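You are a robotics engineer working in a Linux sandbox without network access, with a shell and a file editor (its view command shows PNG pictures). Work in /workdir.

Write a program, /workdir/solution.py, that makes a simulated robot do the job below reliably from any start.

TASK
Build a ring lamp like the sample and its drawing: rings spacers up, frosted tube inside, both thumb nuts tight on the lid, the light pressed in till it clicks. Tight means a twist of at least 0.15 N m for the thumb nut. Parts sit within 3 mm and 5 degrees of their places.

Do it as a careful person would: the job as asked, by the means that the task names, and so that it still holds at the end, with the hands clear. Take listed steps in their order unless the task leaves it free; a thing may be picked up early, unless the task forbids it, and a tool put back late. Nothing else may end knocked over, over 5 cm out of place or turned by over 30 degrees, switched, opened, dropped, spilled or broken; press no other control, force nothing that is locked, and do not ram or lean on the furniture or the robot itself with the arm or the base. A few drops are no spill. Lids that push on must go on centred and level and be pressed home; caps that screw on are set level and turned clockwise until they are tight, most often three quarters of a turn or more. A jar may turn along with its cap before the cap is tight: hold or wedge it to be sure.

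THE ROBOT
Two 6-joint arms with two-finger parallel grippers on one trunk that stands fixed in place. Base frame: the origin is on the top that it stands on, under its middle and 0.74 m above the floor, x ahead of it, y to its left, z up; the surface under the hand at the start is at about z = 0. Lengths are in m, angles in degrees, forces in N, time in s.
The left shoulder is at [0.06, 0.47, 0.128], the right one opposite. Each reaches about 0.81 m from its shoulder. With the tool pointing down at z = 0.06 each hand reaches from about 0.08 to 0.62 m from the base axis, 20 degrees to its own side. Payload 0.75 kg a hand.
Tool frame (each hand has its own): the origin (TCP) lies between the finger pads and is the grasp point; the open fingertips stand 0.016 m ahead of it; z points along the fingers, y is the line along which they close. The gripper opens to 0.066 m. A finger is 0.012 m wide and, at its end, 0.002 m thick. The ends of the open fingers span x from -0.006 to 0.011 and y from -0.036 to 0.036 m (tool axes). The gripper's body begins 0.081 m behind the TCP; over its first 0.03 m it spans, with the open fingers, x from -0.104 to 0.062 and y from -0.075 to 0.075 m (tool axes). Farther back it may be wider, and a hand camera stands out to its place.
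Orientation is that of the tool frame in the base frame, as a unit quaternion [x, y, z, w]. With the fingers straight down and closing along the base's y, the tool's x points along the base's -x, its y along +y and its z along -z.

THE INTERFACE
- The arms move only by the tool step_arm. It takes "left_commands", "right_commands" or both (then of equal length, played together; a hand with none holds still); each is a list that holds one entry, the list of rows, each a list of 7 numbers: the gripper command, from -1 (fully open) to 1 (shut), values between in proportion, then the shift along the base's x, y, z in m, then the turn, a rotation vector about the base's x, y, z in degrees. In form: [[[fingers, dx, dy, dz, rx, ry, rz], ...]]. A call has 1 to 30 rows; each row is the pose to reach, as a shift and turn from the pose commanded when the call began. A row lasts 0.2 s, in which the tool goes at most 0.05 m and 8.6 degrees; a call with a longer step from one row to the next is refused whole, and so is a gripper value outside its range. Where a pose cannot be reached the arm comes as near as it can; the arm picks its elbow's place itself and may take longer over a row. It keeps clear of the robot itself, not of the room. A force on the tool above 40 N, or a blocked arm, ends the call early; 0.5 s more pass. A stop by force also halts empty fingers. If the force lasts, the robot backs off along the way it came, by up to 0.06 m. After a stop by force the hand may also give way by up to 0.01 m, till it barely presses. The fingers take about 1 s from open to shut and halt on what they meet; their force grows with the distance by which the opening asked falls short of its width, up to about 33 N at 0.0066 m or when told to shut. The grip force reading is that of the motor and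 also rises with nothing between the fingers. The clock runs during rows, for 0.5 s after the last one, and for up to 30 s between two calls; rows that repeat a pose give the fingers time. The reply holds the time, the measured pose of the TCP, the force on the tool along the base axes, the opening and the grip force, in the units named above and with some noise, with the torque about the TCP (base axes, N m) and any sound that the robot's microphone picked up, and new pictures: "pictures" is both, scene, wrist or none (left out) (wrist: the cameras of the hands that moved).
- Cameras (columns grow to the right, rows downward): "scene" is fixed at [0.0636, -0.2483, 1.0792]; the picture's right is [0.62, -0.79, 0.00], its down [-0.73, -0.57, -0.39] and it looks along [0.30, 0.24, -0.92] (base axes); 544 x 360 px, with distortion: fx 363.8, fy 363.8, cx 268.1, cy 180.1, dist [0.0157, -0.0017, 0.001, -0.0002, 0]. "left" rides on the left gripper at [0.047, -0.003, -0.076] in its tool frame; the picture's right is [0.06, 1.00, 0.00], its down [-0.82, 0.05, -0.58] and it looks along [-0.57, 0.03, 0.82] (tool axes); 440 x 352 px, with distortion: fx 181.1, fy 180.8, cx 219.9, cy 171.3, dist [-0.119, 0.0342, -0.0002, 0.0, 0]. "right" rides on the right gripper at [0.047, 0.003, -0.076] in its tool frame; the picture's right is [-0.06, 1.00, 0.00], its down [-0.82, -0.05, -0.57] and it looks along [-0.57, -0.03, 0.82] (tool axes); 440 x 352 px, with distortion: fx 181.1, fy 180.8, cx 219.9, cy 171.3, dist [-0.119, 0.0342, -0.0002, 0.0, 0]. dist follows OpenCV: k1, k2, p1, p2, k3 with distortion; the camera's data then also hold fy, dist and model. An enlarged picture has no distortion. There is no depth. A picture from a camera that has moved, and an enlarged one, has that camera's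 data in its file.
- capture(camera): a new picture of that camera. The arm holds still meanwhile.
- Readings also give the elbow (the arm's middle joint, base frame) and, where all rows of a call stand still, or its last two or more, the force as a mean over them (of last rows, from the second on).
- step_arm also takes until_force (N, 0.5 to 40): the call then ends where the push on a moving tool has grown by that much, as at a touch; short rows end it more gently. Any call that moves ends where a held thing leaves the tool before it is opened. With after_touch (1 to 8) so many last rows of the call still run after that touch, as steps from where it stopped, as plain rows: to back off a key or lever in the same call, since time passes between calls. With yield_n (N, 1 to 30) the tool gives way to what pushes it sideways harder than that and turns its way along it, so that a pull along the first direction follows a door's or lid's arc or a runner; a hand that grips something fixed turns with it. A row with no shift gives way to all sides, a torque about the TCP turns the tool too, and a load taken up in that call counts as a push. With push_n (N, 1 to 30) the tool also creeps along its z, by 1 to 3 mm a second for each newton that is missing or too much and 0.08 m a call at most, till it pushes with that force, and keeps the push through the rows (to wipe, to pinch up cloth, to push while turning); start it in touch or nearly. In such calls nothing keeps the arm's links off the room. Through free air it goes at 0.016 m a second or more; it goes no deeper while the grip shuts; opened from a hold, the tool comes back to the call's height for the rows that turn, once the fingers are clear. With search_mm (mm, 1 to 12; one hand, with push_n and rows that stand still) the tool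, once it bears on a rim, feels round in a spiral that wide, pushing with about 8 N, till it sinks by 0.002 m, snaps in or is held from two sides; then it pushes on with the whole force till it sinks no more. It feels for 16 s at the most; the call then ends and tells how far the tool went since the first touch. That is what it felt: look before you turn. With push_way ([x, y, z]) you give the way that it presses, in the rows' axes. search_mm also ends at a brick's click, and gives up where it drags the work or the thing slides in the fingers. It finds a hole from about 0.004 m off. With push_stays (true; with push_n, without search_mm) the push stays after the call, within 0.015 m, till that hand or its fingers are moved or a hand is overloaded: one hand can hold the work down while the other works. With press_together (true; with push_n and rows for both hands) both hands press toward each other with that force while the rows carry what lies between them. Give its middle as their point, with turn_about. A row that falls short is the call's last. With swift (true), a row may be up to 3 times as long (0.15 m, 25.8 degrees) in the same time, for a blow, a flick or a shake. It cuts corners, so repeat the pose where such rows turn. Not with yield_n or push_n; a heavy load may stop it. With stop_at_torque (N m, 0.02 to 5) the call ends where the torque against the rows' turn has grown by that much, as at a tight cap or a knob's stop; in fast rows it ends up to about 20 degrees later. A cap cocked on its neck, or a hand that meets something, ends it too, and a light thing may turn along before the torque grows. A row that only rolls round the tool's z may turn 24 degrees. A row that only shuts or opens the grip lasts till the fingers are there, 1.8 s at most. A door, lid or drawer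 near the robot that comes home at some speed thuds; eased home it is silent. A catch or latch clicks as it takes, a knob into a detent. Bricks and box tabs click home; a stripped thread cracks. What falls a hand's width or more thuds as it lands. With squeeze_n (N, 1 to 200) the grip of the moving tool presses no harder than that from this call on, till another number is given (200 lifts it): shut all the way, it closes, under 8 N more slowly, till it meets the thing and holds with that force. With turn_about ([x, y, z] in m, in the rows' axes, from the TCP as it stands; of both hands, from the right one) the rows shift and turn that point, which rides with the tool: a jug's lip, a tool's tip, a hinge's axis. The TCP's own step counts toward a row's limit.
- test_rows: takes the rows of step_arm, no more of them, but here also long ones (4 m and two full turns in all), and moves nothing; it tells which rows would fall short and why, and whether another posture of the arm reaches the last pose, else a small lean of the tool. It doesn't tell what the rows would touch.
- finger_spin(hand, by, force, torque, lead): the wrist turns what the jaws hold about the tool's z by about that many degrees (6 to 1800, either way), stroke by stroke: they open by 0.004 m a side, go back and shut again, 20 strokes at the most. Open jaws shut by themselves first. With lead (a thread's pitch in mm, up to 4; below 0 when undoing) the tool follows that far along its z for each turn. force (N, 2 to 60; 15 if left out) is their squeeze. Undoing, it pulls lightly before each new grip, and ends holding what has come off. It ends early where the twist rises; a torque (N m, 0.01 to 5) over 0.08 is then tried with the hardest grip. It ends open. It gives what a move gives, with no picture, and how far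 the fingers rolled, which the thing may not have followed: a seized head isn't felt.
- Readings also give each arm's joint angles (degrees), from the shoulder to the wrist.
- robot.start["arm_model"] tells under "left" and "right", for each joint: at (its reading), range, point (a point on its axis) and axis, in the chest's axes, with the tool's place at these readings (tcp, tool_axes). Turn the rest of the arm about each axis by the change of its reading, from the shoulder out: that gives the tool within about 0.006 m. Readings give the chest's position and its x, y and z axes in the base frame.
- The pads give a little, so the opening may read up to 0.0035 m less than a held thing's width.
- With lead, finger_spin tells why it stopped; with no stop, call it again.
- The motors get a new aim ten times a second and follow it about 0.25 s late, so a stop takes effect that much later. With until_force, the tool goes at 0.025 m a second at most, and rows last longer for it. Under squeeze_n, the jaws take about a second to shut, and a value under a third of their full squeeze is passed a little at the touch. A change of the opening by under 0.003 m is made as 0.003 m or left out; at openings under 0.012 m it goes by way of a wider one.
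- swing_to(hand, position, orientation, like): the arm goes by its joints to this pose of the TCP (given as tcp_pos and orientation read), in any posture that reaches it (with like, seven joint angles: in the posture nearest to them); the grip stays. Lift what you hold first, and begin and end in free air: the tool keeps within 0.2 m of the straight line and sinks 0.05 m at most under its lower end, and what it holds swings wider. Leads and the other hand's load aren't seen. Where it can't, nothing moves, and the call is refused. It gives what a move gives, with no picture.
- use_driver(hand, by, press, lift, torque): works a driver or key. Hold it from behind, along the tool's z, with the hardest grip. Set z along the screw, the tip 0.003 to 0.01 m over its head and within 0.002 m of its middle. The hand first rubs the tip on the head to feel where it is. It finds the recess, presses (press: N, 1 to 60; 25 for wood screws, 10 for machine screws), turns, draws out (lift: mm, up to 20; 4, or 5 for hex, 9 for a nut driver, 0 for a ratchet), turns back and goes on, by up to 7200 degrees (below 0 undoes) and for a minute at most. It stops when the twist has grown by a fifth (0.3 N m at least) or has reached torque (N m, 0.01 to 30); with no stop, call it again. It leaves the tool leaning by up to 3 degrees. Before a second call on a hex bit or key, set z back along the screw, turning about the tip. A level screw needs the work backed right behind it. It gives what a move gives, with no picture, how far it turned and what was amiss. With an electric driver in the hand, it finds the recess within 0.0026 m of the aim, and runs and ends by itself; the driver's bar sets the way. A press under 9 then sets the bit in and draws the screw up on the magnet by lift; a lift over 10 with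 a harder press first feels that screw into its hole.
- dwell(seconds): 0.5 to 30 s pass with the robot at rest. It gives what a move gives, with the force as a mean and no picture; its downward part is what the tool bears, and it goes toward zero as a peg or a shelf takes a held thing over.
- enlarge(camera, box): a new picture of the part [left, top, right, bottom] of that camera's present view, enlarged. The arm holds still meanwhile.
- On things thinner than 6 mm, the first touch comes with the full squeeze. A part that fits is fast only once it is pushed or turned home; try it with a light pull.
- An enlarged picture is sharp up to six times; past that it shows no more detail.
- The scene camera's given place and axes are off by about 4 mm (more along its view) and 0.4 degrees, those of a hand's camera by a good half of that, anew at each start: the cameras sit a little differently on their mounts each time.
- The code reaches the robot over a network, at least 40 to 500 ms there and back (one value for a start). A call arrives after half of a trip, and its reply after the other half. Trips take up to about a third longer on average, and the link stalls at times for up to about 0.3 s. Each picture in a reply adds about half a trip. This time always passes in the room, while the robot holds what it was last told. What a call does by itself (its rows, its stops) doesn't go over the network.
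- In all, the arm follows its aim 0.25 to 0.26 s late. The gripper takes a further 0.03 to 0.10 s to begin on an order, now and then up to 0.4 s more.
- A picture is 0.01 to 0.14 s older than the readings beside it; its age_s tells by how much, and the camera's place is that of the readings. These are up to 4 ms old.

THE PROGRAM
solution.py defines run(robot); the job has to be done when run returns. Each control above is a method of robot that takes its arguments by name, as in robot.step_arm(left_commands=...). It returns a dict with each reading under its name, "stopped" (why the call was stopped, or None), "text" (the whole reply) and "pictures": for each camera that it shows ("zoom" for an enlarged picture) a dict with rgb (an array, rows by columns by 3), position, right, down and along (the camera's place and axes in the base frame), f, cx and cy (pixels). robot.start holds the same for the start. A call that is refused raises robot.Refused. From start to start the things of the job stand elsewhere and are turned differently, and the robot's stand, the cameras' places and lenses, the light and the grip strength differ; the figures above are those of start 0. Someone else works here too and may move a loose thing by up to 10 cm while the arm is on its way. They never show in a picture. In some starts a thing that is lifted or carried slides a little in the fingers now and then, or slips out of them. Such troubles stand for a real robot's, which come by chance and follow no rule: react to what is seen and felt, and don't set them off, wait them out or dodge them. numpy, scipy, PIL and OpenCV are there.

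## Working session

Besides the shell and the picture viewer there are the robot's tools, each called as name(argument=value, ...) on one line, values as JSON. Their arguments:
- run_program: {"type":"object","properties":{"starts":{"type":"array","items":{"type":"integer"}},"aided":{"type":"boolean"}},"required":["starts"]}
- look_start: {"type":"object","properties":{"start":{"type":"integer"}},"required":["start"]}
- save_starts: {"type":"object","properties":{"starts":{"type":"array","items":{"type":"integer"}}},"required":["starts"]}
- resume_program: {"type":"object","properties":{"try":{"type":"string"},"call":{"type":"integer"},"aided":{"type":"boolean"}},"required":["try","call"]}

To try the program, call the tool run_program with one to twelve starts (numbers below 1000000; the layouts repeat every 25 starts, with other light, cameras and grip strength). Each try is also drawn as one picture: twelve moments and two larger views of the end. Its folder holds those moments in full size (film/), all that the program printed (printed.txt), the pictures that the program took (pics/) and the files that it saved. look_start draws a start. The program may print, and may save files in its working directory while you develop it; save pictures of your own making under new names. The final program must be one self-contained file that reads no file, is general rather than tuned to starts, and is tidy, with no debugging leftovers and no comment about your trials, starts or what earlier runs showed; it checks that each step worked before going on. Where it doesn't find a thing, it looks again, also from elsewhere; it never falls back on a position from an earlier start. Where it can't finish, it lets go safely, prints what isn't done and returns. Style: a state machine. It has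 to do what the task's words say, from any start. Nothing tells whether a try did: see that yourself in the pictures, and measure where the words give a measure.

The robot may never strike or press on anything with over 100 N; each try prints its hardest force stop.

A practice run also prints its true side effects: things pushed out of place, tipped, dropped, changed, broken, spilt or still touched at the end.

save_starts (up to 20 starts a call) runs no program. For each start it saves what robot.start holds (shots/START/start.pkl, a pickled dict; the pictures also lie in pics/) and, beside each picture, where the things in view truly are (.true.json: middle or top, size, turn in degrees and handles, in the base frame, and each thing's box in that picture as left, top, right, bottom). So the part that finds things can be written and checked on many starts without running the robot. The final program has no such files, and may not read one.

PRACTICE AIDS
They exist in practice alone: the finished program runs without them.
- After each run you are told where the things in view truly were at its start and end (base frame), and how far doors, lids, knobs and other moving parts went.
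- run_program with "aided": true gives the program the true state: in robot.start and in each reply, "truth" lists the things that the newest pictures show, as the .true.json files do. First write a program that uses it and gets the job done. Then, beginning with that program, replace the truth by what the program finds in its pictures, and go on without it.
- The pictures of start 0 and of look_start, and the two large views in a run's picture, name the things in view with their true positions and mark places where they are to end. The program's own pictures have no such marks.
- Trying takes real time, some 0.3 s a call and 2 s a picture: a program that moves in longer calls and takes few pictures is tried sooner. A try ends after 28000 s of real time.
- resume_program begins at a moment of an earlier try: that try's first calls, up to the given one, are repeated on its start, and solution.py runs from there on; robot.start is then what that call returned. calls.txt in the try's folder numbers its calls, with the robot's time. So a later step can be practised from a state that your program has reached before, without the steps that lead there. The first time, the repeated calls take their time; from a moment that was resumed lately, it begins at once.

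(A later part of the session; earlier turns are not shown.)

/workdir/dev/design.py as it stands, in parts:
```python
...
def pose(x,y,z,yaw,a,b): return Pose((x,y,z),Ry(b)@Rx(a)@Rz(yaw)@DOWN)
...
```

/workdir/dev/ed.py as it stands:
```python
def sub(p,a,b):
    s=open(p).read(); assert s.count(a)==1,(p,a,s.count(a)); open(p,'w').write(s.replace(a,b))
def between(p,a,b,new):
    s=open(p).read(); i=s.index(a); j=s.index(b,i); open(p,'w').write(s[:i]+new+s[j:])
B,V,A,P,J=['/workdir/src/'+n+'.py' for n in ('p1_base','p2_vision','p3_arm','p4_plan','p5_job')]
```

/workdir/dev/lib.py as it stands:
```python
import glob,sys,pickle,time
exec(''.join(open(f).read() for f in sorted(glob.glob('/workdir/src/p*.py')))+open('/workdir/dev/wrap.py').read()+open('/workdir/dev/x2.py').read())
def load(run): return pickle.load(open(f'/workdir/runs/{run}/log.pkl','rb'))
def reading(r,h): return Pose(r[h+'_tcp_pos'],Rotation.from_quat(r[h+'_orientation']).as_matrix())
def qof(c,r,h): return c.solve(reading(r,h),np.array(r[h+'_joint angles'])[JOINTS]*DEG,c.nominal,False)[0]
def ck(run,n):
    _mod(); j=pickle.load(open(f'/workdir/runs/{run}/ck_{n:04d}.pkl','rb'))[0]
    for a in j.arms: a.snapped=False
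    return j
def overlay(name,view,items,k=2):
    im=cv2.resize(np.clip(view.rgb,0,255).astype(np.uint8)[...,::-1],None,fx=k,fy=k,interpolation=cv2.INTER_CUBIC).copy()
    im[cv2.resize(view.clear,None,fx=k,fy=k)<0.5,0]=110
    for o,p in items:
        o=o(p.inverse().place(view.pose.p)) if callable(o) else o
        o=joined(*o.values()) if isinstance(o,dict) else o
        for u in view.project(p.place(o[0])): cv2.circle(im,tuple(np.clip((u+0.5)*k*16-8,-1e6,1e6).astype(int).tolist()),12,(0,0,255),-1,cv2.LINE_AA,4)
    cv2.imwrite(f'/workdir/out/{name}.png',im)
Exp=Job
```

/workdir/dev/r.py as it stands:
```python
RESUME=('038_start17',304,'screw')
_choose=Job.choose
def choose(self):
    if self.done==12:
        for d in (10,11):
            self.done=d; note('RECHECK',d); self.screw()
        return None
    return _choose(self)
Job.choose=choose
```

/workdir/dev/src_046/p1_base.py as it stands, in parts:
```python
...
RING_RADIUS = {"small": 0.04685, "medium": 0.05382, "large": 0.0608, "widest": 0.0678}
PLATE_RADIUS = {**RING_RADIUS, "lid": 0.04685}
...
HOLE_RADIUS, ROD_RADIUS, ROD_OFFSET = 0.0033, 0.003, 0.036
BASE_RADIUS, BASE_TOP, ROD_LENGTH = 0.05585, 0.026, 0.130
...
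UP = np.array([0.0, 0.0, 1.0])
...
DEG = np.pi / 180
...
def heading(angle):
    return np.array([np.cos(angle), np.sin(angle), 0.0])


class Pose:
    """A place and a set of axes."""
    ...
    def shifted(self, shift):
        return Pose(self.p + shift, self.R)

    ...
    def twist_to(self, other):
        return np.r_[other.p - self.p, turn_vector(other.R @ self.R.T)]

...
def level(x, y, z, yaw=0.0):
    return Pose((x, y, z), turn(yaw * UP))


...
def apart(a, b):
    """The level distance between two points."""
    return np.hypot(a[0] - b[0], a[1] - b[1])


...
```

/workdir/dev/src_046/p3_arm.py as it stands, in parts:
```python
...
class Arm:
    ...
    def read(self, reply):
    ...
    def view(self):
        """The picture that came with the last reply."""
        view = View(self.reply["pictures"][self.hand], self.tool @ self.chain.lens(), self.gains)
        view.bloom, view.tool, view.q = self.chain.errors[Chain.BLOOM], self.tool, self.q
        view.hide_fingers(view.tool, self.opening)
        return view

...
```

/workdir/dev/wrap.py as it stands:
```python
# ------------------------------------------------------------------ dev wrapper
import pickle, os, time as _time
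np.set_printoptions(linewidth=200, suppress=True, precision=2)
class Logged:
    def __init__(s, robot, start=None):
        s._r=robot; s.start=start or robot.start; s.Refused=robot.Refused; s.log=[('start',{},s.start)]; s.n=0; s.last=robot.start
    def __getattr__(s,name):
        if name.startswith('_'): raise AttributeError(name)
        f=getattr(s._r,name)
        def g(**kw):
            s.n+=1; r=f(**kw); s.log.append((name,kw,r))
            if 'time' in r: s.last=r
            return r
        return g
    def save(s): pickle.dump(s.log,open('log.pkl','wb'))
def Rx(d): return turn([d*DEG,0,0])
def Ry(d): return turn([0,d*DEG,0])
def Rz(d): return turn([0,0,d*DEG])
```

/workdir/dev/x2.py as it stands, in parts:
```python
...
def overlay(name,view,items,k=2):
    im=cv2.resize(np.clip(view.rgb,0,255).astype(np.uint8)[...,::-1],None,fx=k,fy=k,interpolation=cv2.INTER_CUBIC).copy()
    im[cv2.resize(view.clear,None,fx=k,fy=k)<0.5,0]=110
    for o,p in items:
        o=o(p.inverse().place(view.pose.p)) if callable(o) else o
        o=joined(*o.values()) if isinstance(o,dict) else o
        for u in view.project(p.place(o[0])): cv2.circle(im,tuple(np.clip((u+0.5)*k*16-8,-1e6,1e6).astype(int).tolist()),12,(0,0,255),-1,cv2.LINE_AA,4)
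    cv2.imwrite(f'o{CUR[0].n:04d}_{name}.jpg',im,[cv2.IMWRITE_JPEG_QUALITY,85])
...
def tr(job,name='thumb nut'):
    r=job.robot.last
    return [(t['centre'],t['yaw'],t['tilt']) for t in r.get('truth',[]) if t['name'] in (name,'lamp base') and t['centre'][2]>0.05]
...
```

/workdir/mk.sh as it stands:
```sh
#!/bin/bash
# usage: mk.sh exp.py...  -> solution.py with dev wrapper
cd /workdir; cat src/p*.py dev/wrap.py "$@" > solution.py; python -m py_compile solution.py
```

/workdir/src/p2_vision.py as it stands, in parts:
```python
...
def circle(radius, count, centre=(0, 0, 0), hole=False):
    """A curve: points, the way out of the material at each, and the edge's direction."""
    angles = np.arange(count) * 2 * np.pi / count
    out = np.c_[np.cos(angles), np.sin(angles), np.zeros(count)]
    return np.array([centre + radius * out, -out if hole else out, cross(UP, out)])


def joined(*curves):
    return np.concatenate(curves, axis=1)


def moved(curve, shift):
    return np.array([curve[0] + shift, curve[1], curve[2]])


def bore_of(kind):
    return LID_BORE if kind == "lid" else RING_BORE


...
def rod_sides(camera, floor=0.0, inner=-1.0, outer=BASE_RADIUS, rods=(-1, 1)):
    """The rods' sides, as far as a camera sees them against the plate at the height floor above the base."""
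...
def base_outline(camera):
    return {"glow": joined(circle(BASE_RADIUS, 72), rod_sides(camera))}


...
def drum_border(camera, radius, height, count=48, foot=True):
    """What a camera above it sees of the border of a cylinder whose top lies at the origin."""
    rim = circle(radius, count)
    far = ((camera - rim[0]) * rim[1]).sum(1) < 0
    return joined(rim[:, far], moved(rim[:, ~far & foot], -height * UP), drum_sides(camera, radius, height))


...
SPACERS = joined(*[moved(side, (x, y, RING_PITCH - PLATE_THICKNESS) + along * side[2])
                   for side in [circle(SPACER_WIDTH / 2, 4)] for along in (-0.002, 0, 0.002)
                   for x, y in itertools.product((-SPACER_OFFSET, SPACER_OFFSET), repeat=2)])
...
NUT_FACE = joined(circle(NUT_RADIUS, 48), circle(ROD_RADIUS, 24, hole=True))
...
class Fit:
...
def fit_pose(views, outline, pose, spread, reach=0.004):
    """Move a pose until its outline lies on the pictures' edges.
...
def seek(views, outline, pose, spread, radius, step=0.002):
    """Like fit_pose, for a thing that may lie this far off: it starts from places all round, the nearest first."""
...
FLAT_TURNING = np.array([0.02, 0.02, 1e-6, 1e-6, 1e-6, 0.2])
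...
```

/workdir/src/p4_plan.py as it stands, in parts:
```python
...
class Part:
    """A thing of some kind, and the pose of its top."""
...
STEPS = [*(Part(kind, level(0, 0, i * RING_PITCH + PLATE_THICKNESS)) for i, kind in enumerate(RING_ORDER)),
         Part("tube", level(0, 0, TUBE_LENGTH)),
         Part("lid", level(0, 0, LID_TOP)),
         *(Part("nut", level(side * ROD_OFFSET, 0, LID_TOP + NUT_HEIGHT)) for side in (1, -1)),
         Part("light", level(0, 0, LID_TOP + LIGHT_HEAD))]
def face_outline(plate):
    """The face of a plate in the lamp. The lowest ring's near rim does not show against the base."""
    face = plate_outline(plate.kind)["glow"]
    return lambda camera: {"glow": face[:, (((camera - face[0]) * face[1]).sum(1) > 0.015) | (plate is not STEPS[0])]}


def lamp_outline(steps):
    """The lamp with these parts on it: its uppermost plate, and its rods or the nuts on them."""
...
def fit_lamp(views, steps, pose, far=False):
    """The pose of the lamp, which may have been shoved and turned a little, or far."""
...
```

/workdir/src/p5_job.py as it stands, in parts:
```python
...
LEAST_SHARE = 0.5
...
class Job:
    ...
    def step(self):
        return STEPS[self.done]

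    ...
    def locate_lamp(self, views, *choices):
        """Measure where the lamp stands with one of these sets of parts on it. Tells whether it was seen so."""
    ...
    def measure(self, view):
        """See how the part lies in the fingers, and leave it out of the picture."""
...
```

```bash
cd /workdir; grep -B3 -A3 -E "^    lamp .*\] 0\.4[47] 2[0-9][0-9] \[" runs/04[26]_*/notes.txt | cut -c1-190; cat > dev/l9.py <<'EOF'
import sys; A=sys.argv[1:]; sys.argv=['x']; __name__='<run_path>'; exec(open('/workdir/dev/lib.py').read())
import os,re
def note(*a): pass
def check_views(run):
    L=load(run); txt=open(f'runs/{run}/notes.txt').read()
    out=[]
    for m in re.finditer(r'\[(\d+)\] t=\d+ step (\d+) (check|inspect)\n(?:    .*\n)*(?=\[(\d+)\])',txt):
        cks=sorted(int(f[3:7]) for f in os.listdir(f'runs/{run}') if f.startswith('ck_')); j=ck(run,max(c for c in cks if c<=int(m[1]))); views=[]; tb=None
        for n in range(int(m[1])+1,int(m[4])+1):
            r=L[n][2]
            for a in j.arms:
                if a.hand in r.get('pictures',{}): a.read(r); views.append(a.view())
            for t in r.get('truth',[]):
                if t['name']=='lamp base': tb=t
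        out.append((int(m[1]),int(m[2]),m[3],j,views,tb))
    return out
if A:
    rng=np.random.default_rng(0)
    for run in A:
        for n,d,name,j,views,tb in check_views(run)[::(1 if 'start29' in run else 3)]:
            if 'start29' in run and not 400<n<500: continue
            steps=STEPS[:d+(name=='check')]
            prior=j.lamp if 'start29' in run else j.lamp.shifted(rng.uniform(0.04,0.1)*heading(rng.uniform(0,7)))@level(0,0,0,rng.uniform(-60,60)*DEG)
            t0=time.time(); f=fit_lamp(views,steps,prior,True)
            print(run,n,d,name,(f.pose.p[:2]-tb['centre'][:2])*1e3 if tb else None,round((f.pose.yaw/DEG-180-tb['yaw']+90)%180-90,1) if tb else None,round(f.share,2),f.count,round(time.time()-t0),flush=True)
EOF
nproc; (for r in 046_start29 046_start26 046_start30 046_start31; do OMP_NUM_THREADS=1 python dev/l9.py $r & done; wait)
```

```text
runs/042_start18/notes.txt-    SETBACK the nut is not seen on its rod
runs/042_start18/notes.txt-[530] t=1887 step 11 recover
runs/042_start18/notes.txt-[538] t=1908 step 11 check
runs/042_start18/notes.txt:    lamp [-0.02  0.09 -0.   -0.   -0.   -0.03] 0.47 249 [([0.358, 0.002, 0.078], -81.0, 0)] -82.1
runs/042_start18/notes.txt-    lamp [ 0.01 -0.06 -0.    0.   -0.    0.38] 0.6 259 [([0.358, 0.002, 0.078], -81.0, 0)] -81.7
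runs/042_start18/notes.txt-    placed [-0.57  1.26  2.68  0.    0.    0.  ] 0.25 36
runs/042_start18/notes.txt-    SETBACK the nut is not in its place
--
runs/042_start24/notes.txt-    SETBACK the right arm stopped: stopped in row 8 (right hand): the held thing left the tool; the commanded pose is now the measured one
runs/042_start24/notes.txt-[174] t=659 step 5 recover
runs/042_start24/notes.txt-[182] t=677 step 5 check
runs/042_start24/notes.txt:    lamp [ 0.1  -0.83 -0.   -0.    0.    0.06] 0.44 227 [] -89.2
runs/042_start24/notes.txt-    lamp [-0.24  0.64 -0.    0.    0.   -0.17] 0.72 403 [] -89.4
runs/042_start24/notes.txt-    placed [-0.39 -1.48 -4.03  0.41  1.08 -0.  ] 0.2 47
runs/042_start24/notes.txt-    SETBACK the large is not in its place
--
runs/046_start27/notes.txt-    SETBACK the right arm stopped: stopped in row 18 (right hand): the held thing left the tool; the commanded pose is now the measured one
runs/046_start27/notes.txt-[173] t=614 step 4 recover
runs/046_start27/notes.txt-[180] t=626 step 4 check
runs/046_start27/notes.txt:    lamp [ 0.36 -0.68 -0.    0.    0.    0.02] 0.47 261 [([0.355, 0.026, 0.078], -92.0, 0)] -91.7
runs/046_start27/notes.txt-    lamp [ 0.22  0.2   0.    0.   -0.   -0.07] 0.74 433 [([0.355, 0.026, 0.078], -92.0, 0)] -91.8
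runs/046_start27/notes.txt-    placed [  0.05   0.01 -13.66   0.01   0.01   0.01] 0.82 193
runs/046_start27/notes.txt-    SETBACK the widest is not in its place
2
046_start29 436 10 check [-4.62  1.28] -0.3 0.8 299 28
046_start29 484 10 inspect [-4.69  1.19] -0.1 0.76 227 6
046_start30 62 0 inspect [-26.3   16.82] -58.5 0.35 204 36
046_start26 58 0 inspect [-23.41  19.09] -49.3 0.35 207 36
046_start31 59 0 inspect [-26.83   8.52] -53.3 0.33 194 36
046_start30 114 2 check [4.89 0.79] 0.3 0.69 379 23
046_start31 111 2 check [ 2.95 -3.49] -0.9 0.63 347 23
046_start26 113 2 check [2.89 2.3 ] 0.6 0.71 388 26
046_start31 163 4 check [ 2.77 -4.79] -0.3 0.79 448 10
046_start30 153 4 check [4.94 0.87] 0.4 0.73 405 12
046_start26 139 4 inspect [3.08 2.21] 0.9 0.73 409 12
046_start31 217 7 check [ 3.54 -3.53] -1.0 0.62 268 16
046_start30 192 7 inspect [5.23 1.14] 0.1 0.66 321 21
046_start26 180 5 check [2.95 2.38] 1.2 0.64 326 20
046_start31 288 9 check [ 2.92 -3.92] -0.4 0.69 228 16
046_start31 617 11 check [ 2.52 -4.66] 0.4 0.79 410 5
046_start30 250 8 check [5.28 0.44] -0.0 0.62 262 18
046_start26 255 8 check [2.94 2.23] 0.7 0.61 267 18
046_start30 440 10 check [5.03 0.66] -0.8 0.72 310 4
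046_start26 442 10 check [2.45 3.15] -0.4 0.73 316 3
046_start30 642 12 check [-25.99  19.2 ] -59.2 0.32 122 9
046_start26 613 12 inspect [2.   2.41] 0.5 0.77 398 10
```

```bash
cd /workdir; grep -nE "^\[|lamp|SETBACK|placed" runs/046_start27/notes.txt | sed -n '/step 8 /,/step 10 pick/p' | cut -c1-170; for d in runs/04[26]_*; do echo $d $(awk '/^\[/{s=$4" "$5} /^    lamp/{if(s=="8 check"||s=="9 inspect"||s=="7 check"||s=="9 check") print s, $0}' $d/notes.txt | sed -E 's/lamp \[[^]]*\] ([0-9.]+) [0-9]+ \[.*\], (-?[0-9.]+), 0\)\] (.*)/\1 T\2 M\3 |/' ); done
```

```text
216:[312] t=1139 step 8 choose
218:[312] t=1139 step 8 pick
222:[320] t=1162 step 8 bring
225:    lamp [ 0.27  0.17 -0.   -0.    0.    0.  ] 0.67 134
226:[322] t=1171 step 8 sink
251:[348] t=1212 step 8 check
252:    lamp [-0.77 -0.81  0.    0.    0.    0.74] 0.63 267 [([0.355, 0.026, 0.078], -92.0, 0)] -91.8
253:    placed [-2.45 -1.33  8.47  0.   -0.    0.  ] 0.89 85
254:[351] t=1228 step 8 reseat
257:[363] t=1259 step 8 check
258:    lamp [-0.63 -0.38  0.    0.    0.   -1.86] 0.59 249 [([0.355, 0.026, 0.078], -92.0, 0)] -93.7
259:    placed [-2.79 -1.18  8.07 -0.   -0.    0.  ] 0.81 78
260:[366] t=1275 step 8 reseat
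263:[376] t=1303 step 8 check
264:    lamp [1.23 0.74 0.   0.   0.   0.98] 0.67 283 [([0.355, 0.026, 0.078], -92.0, 0)] -92.7
265:    placed [ 0.61  0.09  1.05 -0.    0.   -0.  ] 0.91 87
266:[379] t=1319 step 9 choose
268:[381] t=1325 step 9 inspect
269:    lamp [-0.22  0.28  0.    0.    0.   -3.27] 0.57 241 [([0.355, 0.026, 0.078], -92.0, 0)] -95.9
270:[383] t=1336 step 9 pick
274:[392] t=1363 step 9 bring
276:[393] t=1369 step 9 thread
303:    SETBACK the lid does not go in
304:[419] t=1435 step 9 recover
306:[432] t=1466 step 9 search
311:[472] t=1645 step 9 choose
313:[472] t=1645 step 9 inspect
314:    lamp [ 0.07  0.08  0.   -0.   -0.    4.63] 0.57 242 [([0.355, 0.026, 0.078], -92.0, 0)] -91.3
315:[474] t=1686 step 9 pick
319:[483] t=1713 step 9 bring
321:[484] t=1719 step 9 thread
327:[490] t=1731 step 9 check
328:    lamp [-0.09 -0.15  0.    0.   -0.   -0.64] 0.78 255 [([0.355, 0.026, 0.078], -92.0, 0)] -92.0
329:    placed [-0.01  0.02  0.14 -0.05  0.02 -0.02] 0.87 200
330:[492] t=1742 step 10 choose
332:[492] t=1742 step 10 pick
runs/042_start11 7 check 0.64 T-84.0 M-83.1 | 8 check 0.62 T-84.0 M-83.4 | 9 inspect 0.64 T-84.0 M-83.9 | 9 check 0.75 T-84.0 M-84.3 |
runs/042_start18 7 check 0.57 T-81.0 M-81.6 | 8 check 0.58 T-81.0 M-81.4 | 9 inspect 0.61 T-81.0 M-81.6 | 9 check 0.75 T-81.0 M-80.9 |
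runs/042_start19 7 check 0.71 T-79.0 M-78.8 | 8 check 0.69 T-79.0 M-78.7 | 9 inspect 0.64 T-79.0 M-79.6 | 9 check 0.77 T-79.0 M-78.5 |
runs/042_start20 7 check 0.64 T-95.0 M-93.2 | 8 check 0.63 T-95.0 M-94.4 | 9 inspect 0.61 T-95.0 M-92.5 | 9 check 0.76 T-95.0 M-93.2 |
runs/042_start21 7 check 0.67 T-79.0 M-79.5 | 8 check 0.72 T-79.0 M-79.2 | 9 inspect 0.59 T-79.0 M-79.8 | 9 check 0.71 T-79.0 M-79.7 |
runs/042_start22 7 check 0.65 T-80.0 M-80.0 | 8 check 0.63 T-80.0 M-79.1 | 9 inspect 0.64 T-80.0 M-79.4 | 9 inspect 0.64 T-80.0 M-79.6 | 9 check 0.69 T-80.0 M-79.2 |
runs/042_start24
runs/042_start9 7 check 0.67 T-82.0 M-82.2 | 8 check 0.67 T-82.0 M-82.1 | 9 inspect 0.62 T-82.0 M-82.1 | 9 check 0.74 T-82.0 M-81.7 |
runs/046_start25 7 check 0.71 T-94.0 M-94.5 | 8 check 0.69 T-94.0 M-94.6 | 9 inspect 0.62 T-94.0 M-94.4 | 9 inspect 0.6 T-94.0 M-94.6 | 9 check 0.68 T-94.0 M-94.4 |
runs/046_start26 7 check 0.63 T-98.0 M-97.8 | 8 check 0.62 T-98.0 M-97.0 | 9 inspect 0.62 T-98.0 M-97.5 | 9 check 0.69 T-98.0 M-97.7 |
runs/046_start27 7 check 0.68 T-92.0 M-92.5 | 8 check 0.63 T-92.0 M-91.8 | 8 check 0.59 T-92.0 M-93.7 | 8 check 0.67 T-92.0 M-92.7 | 9 inspect 0.57 T-92.0 M-95.9 | 9 inspect 0.57 T-92.0 M-91.3 | 9 check 0.78 T-92.0 M-92.0 |
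runs/046_start28 7 check 0.64 T-96.0 M-96.1 | 8 check 0.68 T-96.0 M-95.8 | 9 inspect 0.63 T-96.0 M-96.1 | 9 check 0.71 T-96.0 M-96.7 |
runs/046_start29 7 check 0.61 T-99.0 M-98.9 | 8 check 0.61 T-99.0 M-99.0 | 9 inspect 0.62 T-99.0 M-99.5 | 9 check 0.8 T-99.0 M-99.0 |
runs/046_start30 7 check 0.59 T-87.0 M-85.7 | 8 check 0.63 T-87.0 M-87.0 | 9 inspect 0.57 T-87.0 M-86.3 | 9 check 0.71 T-87.0 M-86.2 |
runs/046_start31 7 check 0.62 T-86.0 M-87.0 | 8 check 0.64 T-86.0 M-86.6 | 9 inspect 0.55 T-86.0 M-86.3 | 9 check 0.67 T-86.0 M-86.4 |
runs/046_start32 7 check 0.65 T-98.0 M-97.3 | 8 check 0.67 T-98.0 M-97.8 | 9 inspect 0.61 T-98.0 M-97.9 | 9 check 0.77 T-98.0 M-98.7 |
```

```bash
cd /workdir; ls runs/046_start27 | grep -E "lamp9"; cat dev/mont.py; python dev/mont.py out/m.png 2 1 runs/046_start27/o0383_lamp9_0.jpg runs/046_start27/o0383_lamp9_1.jpg
```

```text
o0383_lamp9_0.jpg
o0383_lamp9_1.jpg
o0474_lamp9_0.jpg
o0474_lamp9_1.jpg
o0492_lamp9_0.jpg
o0492_lamp9_1.jpg
import sys, cv2, numpy as np, os
# usage: mont.py out cols scale files...
out=sys.argv[1]; cols=int(sys.argv[2]); sc=float(sys.argv[3]); fs=sys.argv[4:]
ims=[]
for f in fs:
    im=cv2.imread(f); im=cv2.resize(im,None,fx=sc,fy=sc,interpolation=cv2.INTER_CUBIC if sc>1 else cv2.INTER_AREA)
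    cv2.putText(im,os.path.basename(f)[:-4],(3,12),0,0.45,(0,255,255),1); ims.append(im)
H=max(i.shape[0] for i in ims); W=max(i.shape[1] for i in ims)
rows=(len(ims)+cols-1)//cols
m=np.zeros((rows*H,cols*W,3),np.uint8)
for k,i in enumerate(ims): m[k//cols*H:k//cols*H+i.shape[0],k%cols*W:k%cols*W+i.shape[1]]=i
cv2.imwrite(out,m)
```

View /workdir/out/m.png

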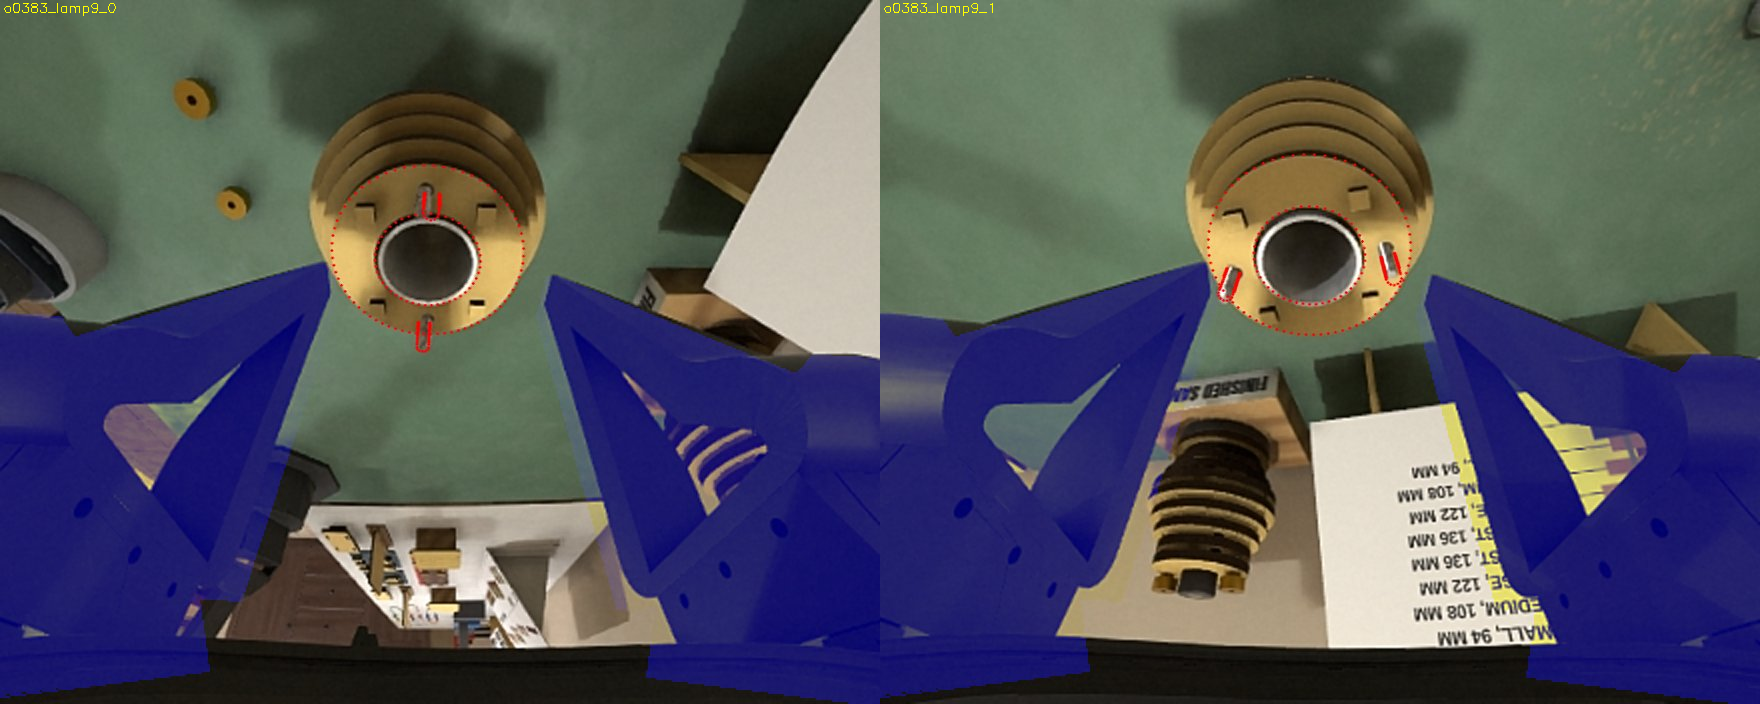

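```bash
cd /workdir; cat > /tmp/l10.py <<'EOF'
import sys; sys.argv=['x']; exec(open('/workdir/dev/l9.py').read())
for run in ['046_start27','042_start20','046_start31']:
  for n,d,name,j,views,tb in check_views(run):
    if d+(name=='check')!=9: continue
    steps=STEPS[:9]; o=lamp_outline(steps); pose=seek(views,o,j.lamp,FLAT_TURNING,0.01).pose
    def y(p): return round((p.yaw/DEG-180-tb['yaw']+90)%180-90,1)
    fs=[fit_pose(views,o,pose@level(0,0,0,a*DEG),FLAT_TURNING) for a in range(-9,10,3)]
    print(run,n,name,'prior',y(j.lamp),[(y(f.pose),f.count) for f in fs])
    def o2(cam):
        x=o(cam); x['colour']=joined(x['colour'],moved(SPACERS,STEPS[7].pose.p)); return x
    fs=[fit_pose(views,o2,pose@level(0,0,0,a*DEG),FLAT_TURNING) for a in range(-9,10,3)]
    print('     spacers   ',[(y(f.pose),f.count) for f in fs], round(max(f.share for f in fs),2))
EOF
python /tmp/l10.py
```

```text
046_start27 348 check prior -0.5 [(np.float64(-10.2), 194), (np.float64(-6.0), 226), (np.float64(0.2), 267), (np.float64(0.2), 258), (np.float64(4.1), 213), (np.float64(7.3), 201), (np.float64(10.0), 208)]
     spacers    [(np.float64(-10.2), 215), (np.float64(-5.8), 236), (np.float64(0.2), 336), (np.float64(0.2), 334), (np.float64(0.2), 334), (np.float64(7.3), 229), (np.float64(10.0), 219)] 0.65
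046_start27 363 check prior 0.2 [(np.float64(-8.9), 206), (np.float64(-5.4), 199), (np.float64(-1.7), 249), (np.float64(-0.5), 236), (np.float64(1.5), 224), (np.float64(4.9), 205), (np.float64(8.3), 212)]
     spacers    [(np.float64(-9.0), 227), (np.float64(-5.3), 219), (np.float64(-0.2), 312), (np.float64(-0.2), 304), (np.float64(-0.2), 304), (np.float64(5.0), 226), (np.float64(8.3), 218)] 0.6
046_start27 376 check prior -1.7 [(np.float64(-8.1), 216), (np.float64(-8.1), 222), (np.float64(-0.7), 283), (np.float64(0.0), 277), (np.float64(1.7), 270), (np.float64(6.4), 214), (np.float64(9.3), 237)]
     spacers    [(np.float64(-8.0), 235), (np.float64(-4.2), 235), (np.float64(0.0), 344), (np.float64(0.1), 348), (np.float64(0.1), 347), (np.float64(6.0), 234), (np.float64(9.3), 252)] 0.67
046_start27 381 inspect prior -0.7 [(np.float64(-8.2), 217), (np.float64(-3.9), 241), (np.float64(-3.9), 240), (np.float64(0.5), 236), (np.float64(0.5), 230), (np.float64(0.7), 240), (np.float64(8.1), 189)]
     spacers    [(np.float64(-8.5), 238), (np.float64(-3.9), 253), (np.float64(0.1), 320), (np.float64(0.2), 324), (np.float64(0.2), 322), (np.float64(4.0), 214), (np.float64(8.5), 207)] 0.62
046_start27 472 inspect prior -3.9 [(np.float64(-8.4), 209), (np.float64(-8.4), 216), (np.float64(-8.4), 221), (np.float64(-4.2), 236), (np.float64(0.7), 242), (np.float64(0.7), 240), (np.float64(0.9), 223)]
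     spacers    [(np.float64(-11.2), 191), (np.float64(-8.4), 231), (np.float64(-8.3), 226), (np.float64(-4.1), 241), (np.float64(0.0), 305), (np.float64(0.1), 318), (np.float64(4.1), 195)] 0.61
042_start20 259 check prior 0.7 [(np.float64(-7.1), 252), (np.float64(-6.7), 237), (np.float64(-1.5), 231), (np.float64(0.7), 267), (np.float64(3.0), 270), (np.float64(7.4), 223), (np.float64(10.5), 222)]
     spacers    [(np.float64(-7.0), 263), (np.float64(-6.9), 264), (np.float64(1.0), 368), (np.float64(1.0), 364), (np.float64(1.0), 362), (np.float64(7.3), 236), (np.float64(10.5), 238)] 0.69
042_start20 264 inspect prior 0.6 [(np.float64(-6.8), 200), (np.float64(-2.7), 222), (np.float64(0.7), 255), (np.float64(2.5), 260), (np.float64(2.5), 258), (np.float64(6.4), 250), (np.float64(12.8), 222)]
     spacers    [(np.float64(-6.8), 211), (np.float64(-2.6), 230), (np.float64(1.3), 334), (np.float64(1.4), 337), (np.float64(1.5), 343), (np.float64(6.2), 260), (np.float64(12.6), 233)] 0.65
046_start31 264 check prior -1.0 [(np.float64(-9.0), 213), (np.float64(-4.2), 217), (np.float64(-0.6), 278), (np.float64(-0.7), 267), (np.float64(0.9), 261), (np.float64(5.2), 209), (np.float64(9.1), 184)]
     spacers    [(np.float64(-9.1), 227), (np.float64(-4.1), 221), (np.float64(-0.4), 337), (np.float64(-0.4), 336), (np.float64(-0.3), 334), (np.float64(4.9), 216), (np.float64(9.1), 190)] 0.64
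046_start31 269 inspect prior -0.6 [(np.float64(-9.6), 200), (np.float64(-4.8), 212), (np.float64(-2.1), 236), (np.float64(-0.3), 241), (np.float64(5.2), 237), (np.float64(5.3), 223), (np.float64(5.4), 231)]
     spacers    [(np.float64(-9.6), 200), (np.float64(-4.8), 217), (np.float64(-0.5), 301), (np.float64(-0.5), 310), (np.float64(-0.5), 310), (np.float64(5.6), 240), (np.float64(5.9), 222)] 0.58
```

```bash
cd /workdir; cat > /tmp/l11.py <<'EOF'
import sys; RUNS=sys.argv[1:]; sys.argv=['x']; exec(open('/workdir/dev/l9.py').read())
for run in RUNS:
  out=[]
  for n,d,name,j,views,tb in check_views(run):
    k=d+(name=='check')
    if not 1<=k<=9 or not tb: continue
    steps=STEPS[:k]; o=lamp_outline(steps)
    def o2(cam):
        x=o(cam); x['colour']=joined(x['colour'],moved(SPACERS,STEPS[min(k,8)-1].pose.p)); return x
    def y(p): return float(round((p.yaw/DEG-180-tb['yaw']+90)%180-90,1))
    res=[]
    for oo in (o,o2):
        pose=seek(views,oo,j.lamp,FLAT_TURNING,0.005).pose
        f=max((fit_pose(views,oo,pose@level(0,0,0,a*DEG),FLAT_TURNING) for a in range(-6,7,3)),key=lambda f:f.count)
        res.append(f'{y(f.pose)}/{f.share:.2f}')
    out.append(f'{k}{name[0]}:'+'>'.join(res))
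  print(run,' '.join(out),flush=True)
EOF
(OMP_NUM_THREADS=1 python /tmp/l11.py 046_start25 046_start26 046_start27 046_start28 042_start11 042_start18 & OMP_NUM_THREADS=1 python /tmp/l11.py 046_start29 046_start30 046_start31 046_start32 042_start20 042_start21; wait)
```

```text
046_start29 1c:0.9/0.66>0.7/0.70 2c:1.2/0.68>1.1/0.67 3c:0.3/0.78>0.3/0.77 4c:0.9/0.70>0.8/0.73 4i:0.9/0.71>0.9/0.70 5c:0.8/0.71>0.8/0.68 6c:1.1/0.62>1.0/0.62 7c:0.9/0.69>1.2/0.69 8c:0.1/0.61>0.6/0.65 9c:0.0/0.61>0.1/0.66 9i:-0.5/0.62>0.1/0.63
046_start25 1c:-1.0/0.67>-0.9/0.65 2c:-0.6/0.65>-0.7/0.68 3c:-0.5/0.71>-0.5/0.68 3i:-0.4/0.75>-0.4/0.76 3i:-0.8/0.76>-0.7/0.73 4c:-0.5/0.64>-0.4/0.62 4i:-0.4/0.74>-0.4/0.75 5c:-0.3/0.77>-0.2/0.77 6c:-0.1/0.70>-0.1/0.72 7c:1.1/0.64>-0.4/0.65 8c:-0.5/0.71>0.2/0.70 9c:-0.6/0.69>-0.3/0.71 9i:-0.4/0.62>-0.2/0.60 9i:-0.6/0.60>-0.2/0.61
046_start26 1c:0.3/0.69>0.3/0.63 2c:0.6/0.69>0.6/0.68 3c:0.6/0.71>0.6/0.68 3i:0.7/0.67>0.8/0.65 4c:1.1/0.77>1.2/0.71 4i:0.9/0.73>0.7/0.71 5c:0.6/0.75>0.9/0.73 5i:1.0/0.71>0.9/0.69 6c:1.2/0.64>1.3/0.67 7c:0.5/0.62>0.7/0.62 8c:0.2/0.63>0.5/0.67 9c:1.0/0.62>0.8/0.65 9i:0.5/0.62>0.6/0.64
046_start30 1c:-0.1/0.64>0.2/0.62 2c:-0.1/0.71>-0.0/0.72 3c:0.3/0.69>0.4/0.65 4c:0.3/0.74>0.3/0.74 4i:0.8/0.72>0.8/0.69 5c:0.4/0.73>0.4/0.70 6c:0.1/0.63>0.2/0.58 7c:0.6/0.58>0.5/0.57 7i:0.1/0.65>-0.0/0.66 8c:1.3/0.59>0.5/0.62 8i:0.1/0.62>0.2/0.62 9c:-0.0/0.63>0.2/0.63 9i:0.7/0.57>-0.0/0.59
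046_start31 1c:-0.8/0.68>-0.5/0.64 2c:-0.6/0.65>-0.9/0.63 3c:-1.0/0.63>-0.9/0.60 4c:-0.4/0.61>-0.4/0.61 4i:-1.7/0.71>-1.6/0.69 5c:-0.3/0.79>-0.4/0.75 6c:-0.6/0.64>-0.6/0.62 7c:-0.7/0.67>-0.7/0.66 8c:-1.0/0.62>-0.9/0.63 9c:-0.6/0.64>-0.4/0.64 9i:-0.3/0.55>-0.5/0.59
046_start27 1c:-0.3/0.67>-0.3/0.67 2c:-0.5/0.70>-0.4/0.69 2i:-0.9/0.72>-0.6/0.70 3c:-0.1/0.73>-0.0/0.71 3i:-0.1/0.77>-0.1/0.77 4c:-0.0/0.75>0.0/0.77 4i:0.3/0.74>0.3/0.76 5c:0.3/0.47>0.2/0.41 4i:0.2/0.73>0.2/0.73 5c:1.2/0.74>0.2/0.75 5i:-0.2/0.81>-0.1/0.81 6c:-1.0/0.72>-0.4/0.69 6i:-0.3/0.67>0.4/0.72 7c:0.0/0.73>-0.1/0.73 8c:-0.5/0.68>-0.2/0.71 9c:0.2/0.63>0.2/0.65 9c:-1.7/0.59>-0.1/0.59 9c:-0.7/0.67>0.1/0.68 9i:-3.9/0.57>0.1/0.63 9i:0.7/0.57>0.0/0.61
046_start32 1c:0.6/0.65>0.5/0.66 1i:0.4/0.66>0.3/0.65 2c:0.4/0.69>0.4/0.68 2i:0.4/0.70>0.6/0.70 2i:-0.0/0.73>0.0/0.72 3c:0.5/0.70>0.5/0.69 4c:0.8/0.75>0.8/0.73 4i:0.8/0.75>0.7/0.77 5c:0.7/0.76>0.7/0.78 6c:0.8/0.68>0.8/0.69 7c:0.1/0.69>0.7/0.72 7i:1.4/0.64>1.4/0.68 8c:0.7/0.65>1.3/0.68 9c:0.2/0.67>0.6/0.69 9i:0.1/0.61>0.5/0.66
046_start28 1c:0.3/0.67>-0.6/0.65 1i:0.5/0.66>-0.2/0.62 2c:0.3/0.67>0.2/0.66 2i:-0.3/0.68>-0.4/0.66 3c:-0.5/0.71>-0.5/0.68 4c:-0.2/0.67>-0.0/0.70 4i:0.3/0.70>0.3/0.71 5c:0.4/0.72>0.3/0.73 6c:0.2/0.60>0.4/0.62 6i:-0.1/0.66>-0.1/0.64 7c:-1.6/0.64>-0.6/0.65 8c:-0.1/0.64>-0.3/0.64 8i:-0.8/0.64>-0.5/0.69 9c:0.2/0.68>-0.2/0.69 9i:-0.1/0.64>-0.3/0.65
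042_start20 1c:1.1/0.70>1.1/0.69 2c:0.9/0.69>0.8/0.68 3c:1.0/0.70>1.0/0.70 4c:1.1/0.72>1.0/0.72 4i:1.6/0.80>1.5/0.79 5c:1.6/0.81>1.5/0.79 6c:1.2/0.73>1.4/0.75 7c:1.0/0.70>0.9/0.73 7i:1.0/0.67>0.8/0.70 8c:1.8/0.64>1.1/0.64 8i:0.7/0.63>0.8/0.67 9c:3.0/0.62>1.0/0.69 9i:2.5/0.60>1.3/0.64
042_start11 1c:0.0/0.75>0.1/0.71 2c:-0.1/0.71>-0.1/0.73 3c:0.0/0.67>0.1/0.67 4c:0.1/0.70>-0.0/0.70 4i:0.6/0.75>0.5/0.77 5c:0.2/0.71>0.4/0.74 6c:0.4/0.67>0.3/0.65 7c:0.2/0.69>0.1/0.68 7i:0.0/0.66>0.1/0.71 8c:0.9/0.64>0.3/0.67 8i:0.3/0.68>0.3/0.72 9c:0.7/0.64>0.5/0.65 9i:0.1/0.64>0.2/0.68
042_start21 1c:-0.3/0.70>-0.2/0.67 2c:-0.6/0.69>-0.6/0.69 3c:0.1/0.66>0.3/0.63 4c:-0.5/0.71>-0.6/0.67 4i:0.1/0.72>0.1/0.72 5c:-0.4/0.74>-0.7/0.72 6c:-0.3/0.70>-0.4/0.69 7c:-0.4/0.69>-0.4/0.68 8c:-0.5/0.67>-0.3/0.70 9c:-0.2/0.72>-0.4/0.75 9i:-0.8/0.60>-0.8/0.62
042_start18 1c:-0.4/0.69>-0.4/0.66 2c:-0.2/0.72>-0.2/0.71 3c:0.1/0.65>-0.2/0.65 4c:-0.6/0.70>-0.5/0.73 4i:-0.3/0.72>-0.3/0.68 5c:-1.6/0.67>-0.6/0.67 6c:-0.4/0.63>-0.5/0.61 7c:-0.6/0.55>-0.4/0.57 8c:-0.6/0.57>-0.5/0.58 9c:-0.4/0.58>-0.3/0.64 9i:-0.6/0.61>-0.2/0.62
```

```bash
cd /workdir; cat > /tmp/e.py <<'EOF'
exec(open('/workdir/dev/ed.py').read())
between(P,'def lamp_outline(','def fit_lamp(','''def lamp_outline(steps):
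    """The lamp with these parts on it: its uppermost plate with its spacers, and its rods or the nuts on them."""
    plate = ([Part("base", Pose())] + [step for step in steps if step.kind in PLATE_RADIUS])[-1]
    nuts = [moved(NUT_FACE, step.pose.p) for step in steps if step.kind == "nut"]
    spacers = [moved(SPACERS, plate.pose.p)] if plate.kind in RING_RADIUS else []
    height, rods = plate.pose.p[2], (1, -1)[len(nuts):]
    tips = [np.array([rod * ROD_OFFSET, 0, ROD_LENGTH - 0.0007]) for rod in rods]

    def outline(camera):
        ends = [moved(drum_border(camera - tip, ROD_RADIUS, min(0.022, tip[2] - height), 12, False), tip)
                for tip in tips]
        details = {"colour": joined(*ends, *nuts, *spacers)}
        if plate.kind == "base":
            return {**base_outline(camera), **details}
        inner, outer = bore_of(plate.kind), PLATE_RADIUS[plate.kind]
        face = circle(outer, 72) if len(steps) == len(STEPS) else face_outline(plate)(camera - height * UP)["glow"]
        return {"glow": joined(moved(face, height * UP), rod_sides(camera, height, inner, outer, rods)), **details}

    return outline


''')
between(J,'    def locate_lamp(','    def measure(','''    def locate_lamp(self, views, *choices):
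        """Measure where the lamp stands with one of these sets of parts on it. Tells whether it was seen so."""
        best = Fit(self.lamp, 0.0, 0)
        for far, steps in itertools.product((False, True), choices):
            fit = fit_lamp(views, steps, self.lamp, far)
            note("lamp", self.lamp.twist_to(fit.pose) * U, round(fit.share, 2), fit.count, tr(self, "x"), round(fit.pose.yaw / DEG - 180, 1))  # dev
            for i, v in enumerate(views): overlay(f"lamp{self.done}_{i}", v, [(lamp_outline(steps), fit.pose)])  # dev
            best = fit if fit.share > best.share and fit.count > 100 else best
            if best.share > LEAST_SHARE:
                break
        if best.share > 0.42:
            self.lamp_seen_by = self.plan.arm if apart(best.pose.p, self.lamp.p) < 0.03 else None
            self.lamp = best.pose
        return best.share > 0.42

''')
EOF
python /tmp/e.py; grep -h -A4 "bring" runs/046_*/notes.txt | grep "^    lamp" | sed 's/.*\] //' | sort -n | tr '\n' ';'; sed -i 's/^RESUME=.*/RESUME=("046_start29",284,"screw")/; 2,$d' dev/r.py; cat dev/r.py; ./mk.sh dev/x2.py dev/r.py
```

```text
0.43 70;0.44 75;0.47 65;0.5 87;0.51 63;0.52 62;0.52 92;0.53 63;0.54 48;0.55 90;0.55 93;0.56 79;0.57 103;0.58 85;0.59 98;0.6 70;0.63 82;0.64 65;0.64 78;0.65 135;0.66 136;0.66 61;0.67 134;0.68 143;0.69 54;0.7 125;0.72 152;0.73 96;0.75 114;0.8 166;RESUME=("046_start29",284,"screw")
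```

resume_program(try="046_start29", call=284, aided=true)

```text
start 29: the program ran to its end; ended at 1835 s after 363 calls; force stops 0; side effects: none; picture: runs/047_start29/film.png
truly, at the start (base frame, m): lamp base middle [0.359, 0.009, 0.078], turned -99.0 degrees; frosted tube middle [0.431, -0.47, 0.055], turned -87.0 degrees; lamp lid middle [0.296, 0.487, 0.005], turned 5.0 degrees; small lamp ring middle [0.206, -0.11, 0.007], turned -104.0 degrees; medium lamp ring middle [0.275, 0.33, 0.007], turned -130.0 degrees; large lamp ring middle [0.467, -0.159, 0.007], turned -64.0 degrees; widest lamp ring middle [0.442, 0.185, 0.007], turned -13.0 degrees; widest lamp ring middle [0.269, -0.311, 0.007], turned -86.0 degrees; large lamp ring middle [0.453, 0.368, 0.007], turned -53.0 degrees; medium lamp ring middle [0.542, -0.319, 0.007], turned -83.0 degrees; small lamp ring middle [0.155, 0.15, 0.007], turned -174.0 degrees; thumb nut middle [0.179, 0.04, 0.008], turned -90.0 degrees; thumb nut middle [0.241, 0.041, 0.008], turned -102.0 degrees; lamp light middle [0.481, 0.009, 0.018], turned -108.0 degrees
truly, at the end (base frame, m): lamp base middle [0.359, 0.009, 0.078], turned -99.0 degrees; frosted tube middle [0.36, 0.008, 0.081], turned -131.0 degrees; lamp lid middle [0.359, 0.008, 0.142], turned 80.0 degrees; small lamp ring middle [0.359, 0.009, 0.131], turned -99.0 degrees; medium lamp ring middle [0.36, 0.009, 0.047], turned -99.0 degrees; large lamp ring middle [0.36, 0.009, 0.103], turned -99.0 degrees; widest lamp ring middle [0.36, 0.008, 0.075], turned -99.0 degrees; widest lamp ring middle [0.36, 0.009, 0.089], turned -99.0 degrees; large lamp ring middle [0.36, 0.009, 0.061], turned -100.0 degrees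; medium lamp ring middle [0.359, 0.009, 0.117], turned -99.0 degrees; small lamp ring middle [0.36, 0.009, 0.033], turned -99.0 degrees; thumb nut middle [0.365, 0.044, 0.155], turned 65.0 degrees; thumb nut middle [0.354, -0.027, 0.155], turned 48.0 degrees; lamp light middle [0.359, 0.008, 0.149], turned 94.0 degrees; large engraved plate middle [0.195, -0.78, 0.064], turned -90.0 degrees; large drilled plate middle [0.327, -0.78, 0.057], turned -90.0 degrees
cpu 15
```

```bash
cd /workdir; grep -E "^\[|twist|SETBACK" runs/047_start29/notes.txt | awk '/twist/{ if($3>0.1) print; next} {print}' | cut -c1-120
```

```text
[284] t=1010 step 10 screw
       twist 46 0.11 0.069 0.0212 -4.4 [-98.0, 100.0]
       twist 65 0.11 0.069 0.0212 -4.4 [-98.0, 83.0]
       twist 84 0.21 0.069 0.0216 -4.4 [-98.0, 69.0]
       twist 89 0.21 0.069 0.0218 -4.5 [-98.0, 68.0]
       twist -135 0.22 0.068 0.022 -1.0 [-98.0, 66.0]
[437] t=1334 step 10 check
[439] t=1343 step 11 choose
[441] t=1355 step 11 inspect
[443] t=1367 step 11 pick
[453] t=1394 step 11 bring
[456] t=1408 step 11 set_on
[461] t=1419 step 11 screw
       twist 63 0.17 0.08 0.0212 -3.0 [-99.0, 65.0, 61.0]
       twist 69 0.25 0.08 0.0214 -3.0 [-99.0, 65.0, 56.0]
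       twist 74 0.27 0.08 0.0214 -3.2 [-99.0, 65.0, 52.0]
       twist 79 0.34 0.08 0.0216 -3.2 [-99.0, 65.0, 49.0]
[613] t=1736 step 11 check
[615] t=1745 step 12 choose
[615] t=1745 step 12 pick
[623] t=1767 step 12 bring
[626] t=1778 step 12 set_on
[631] t=1790 step 12 press
[643] t=1820 step 12 check
[645] t=1829 step 13 choose
[645] t=1829 step 13 finish
```

```bash
cd /workdir; cp -r src dev/src_048; ./mk.sh dev/x2.py
```

```text
(no output)
```

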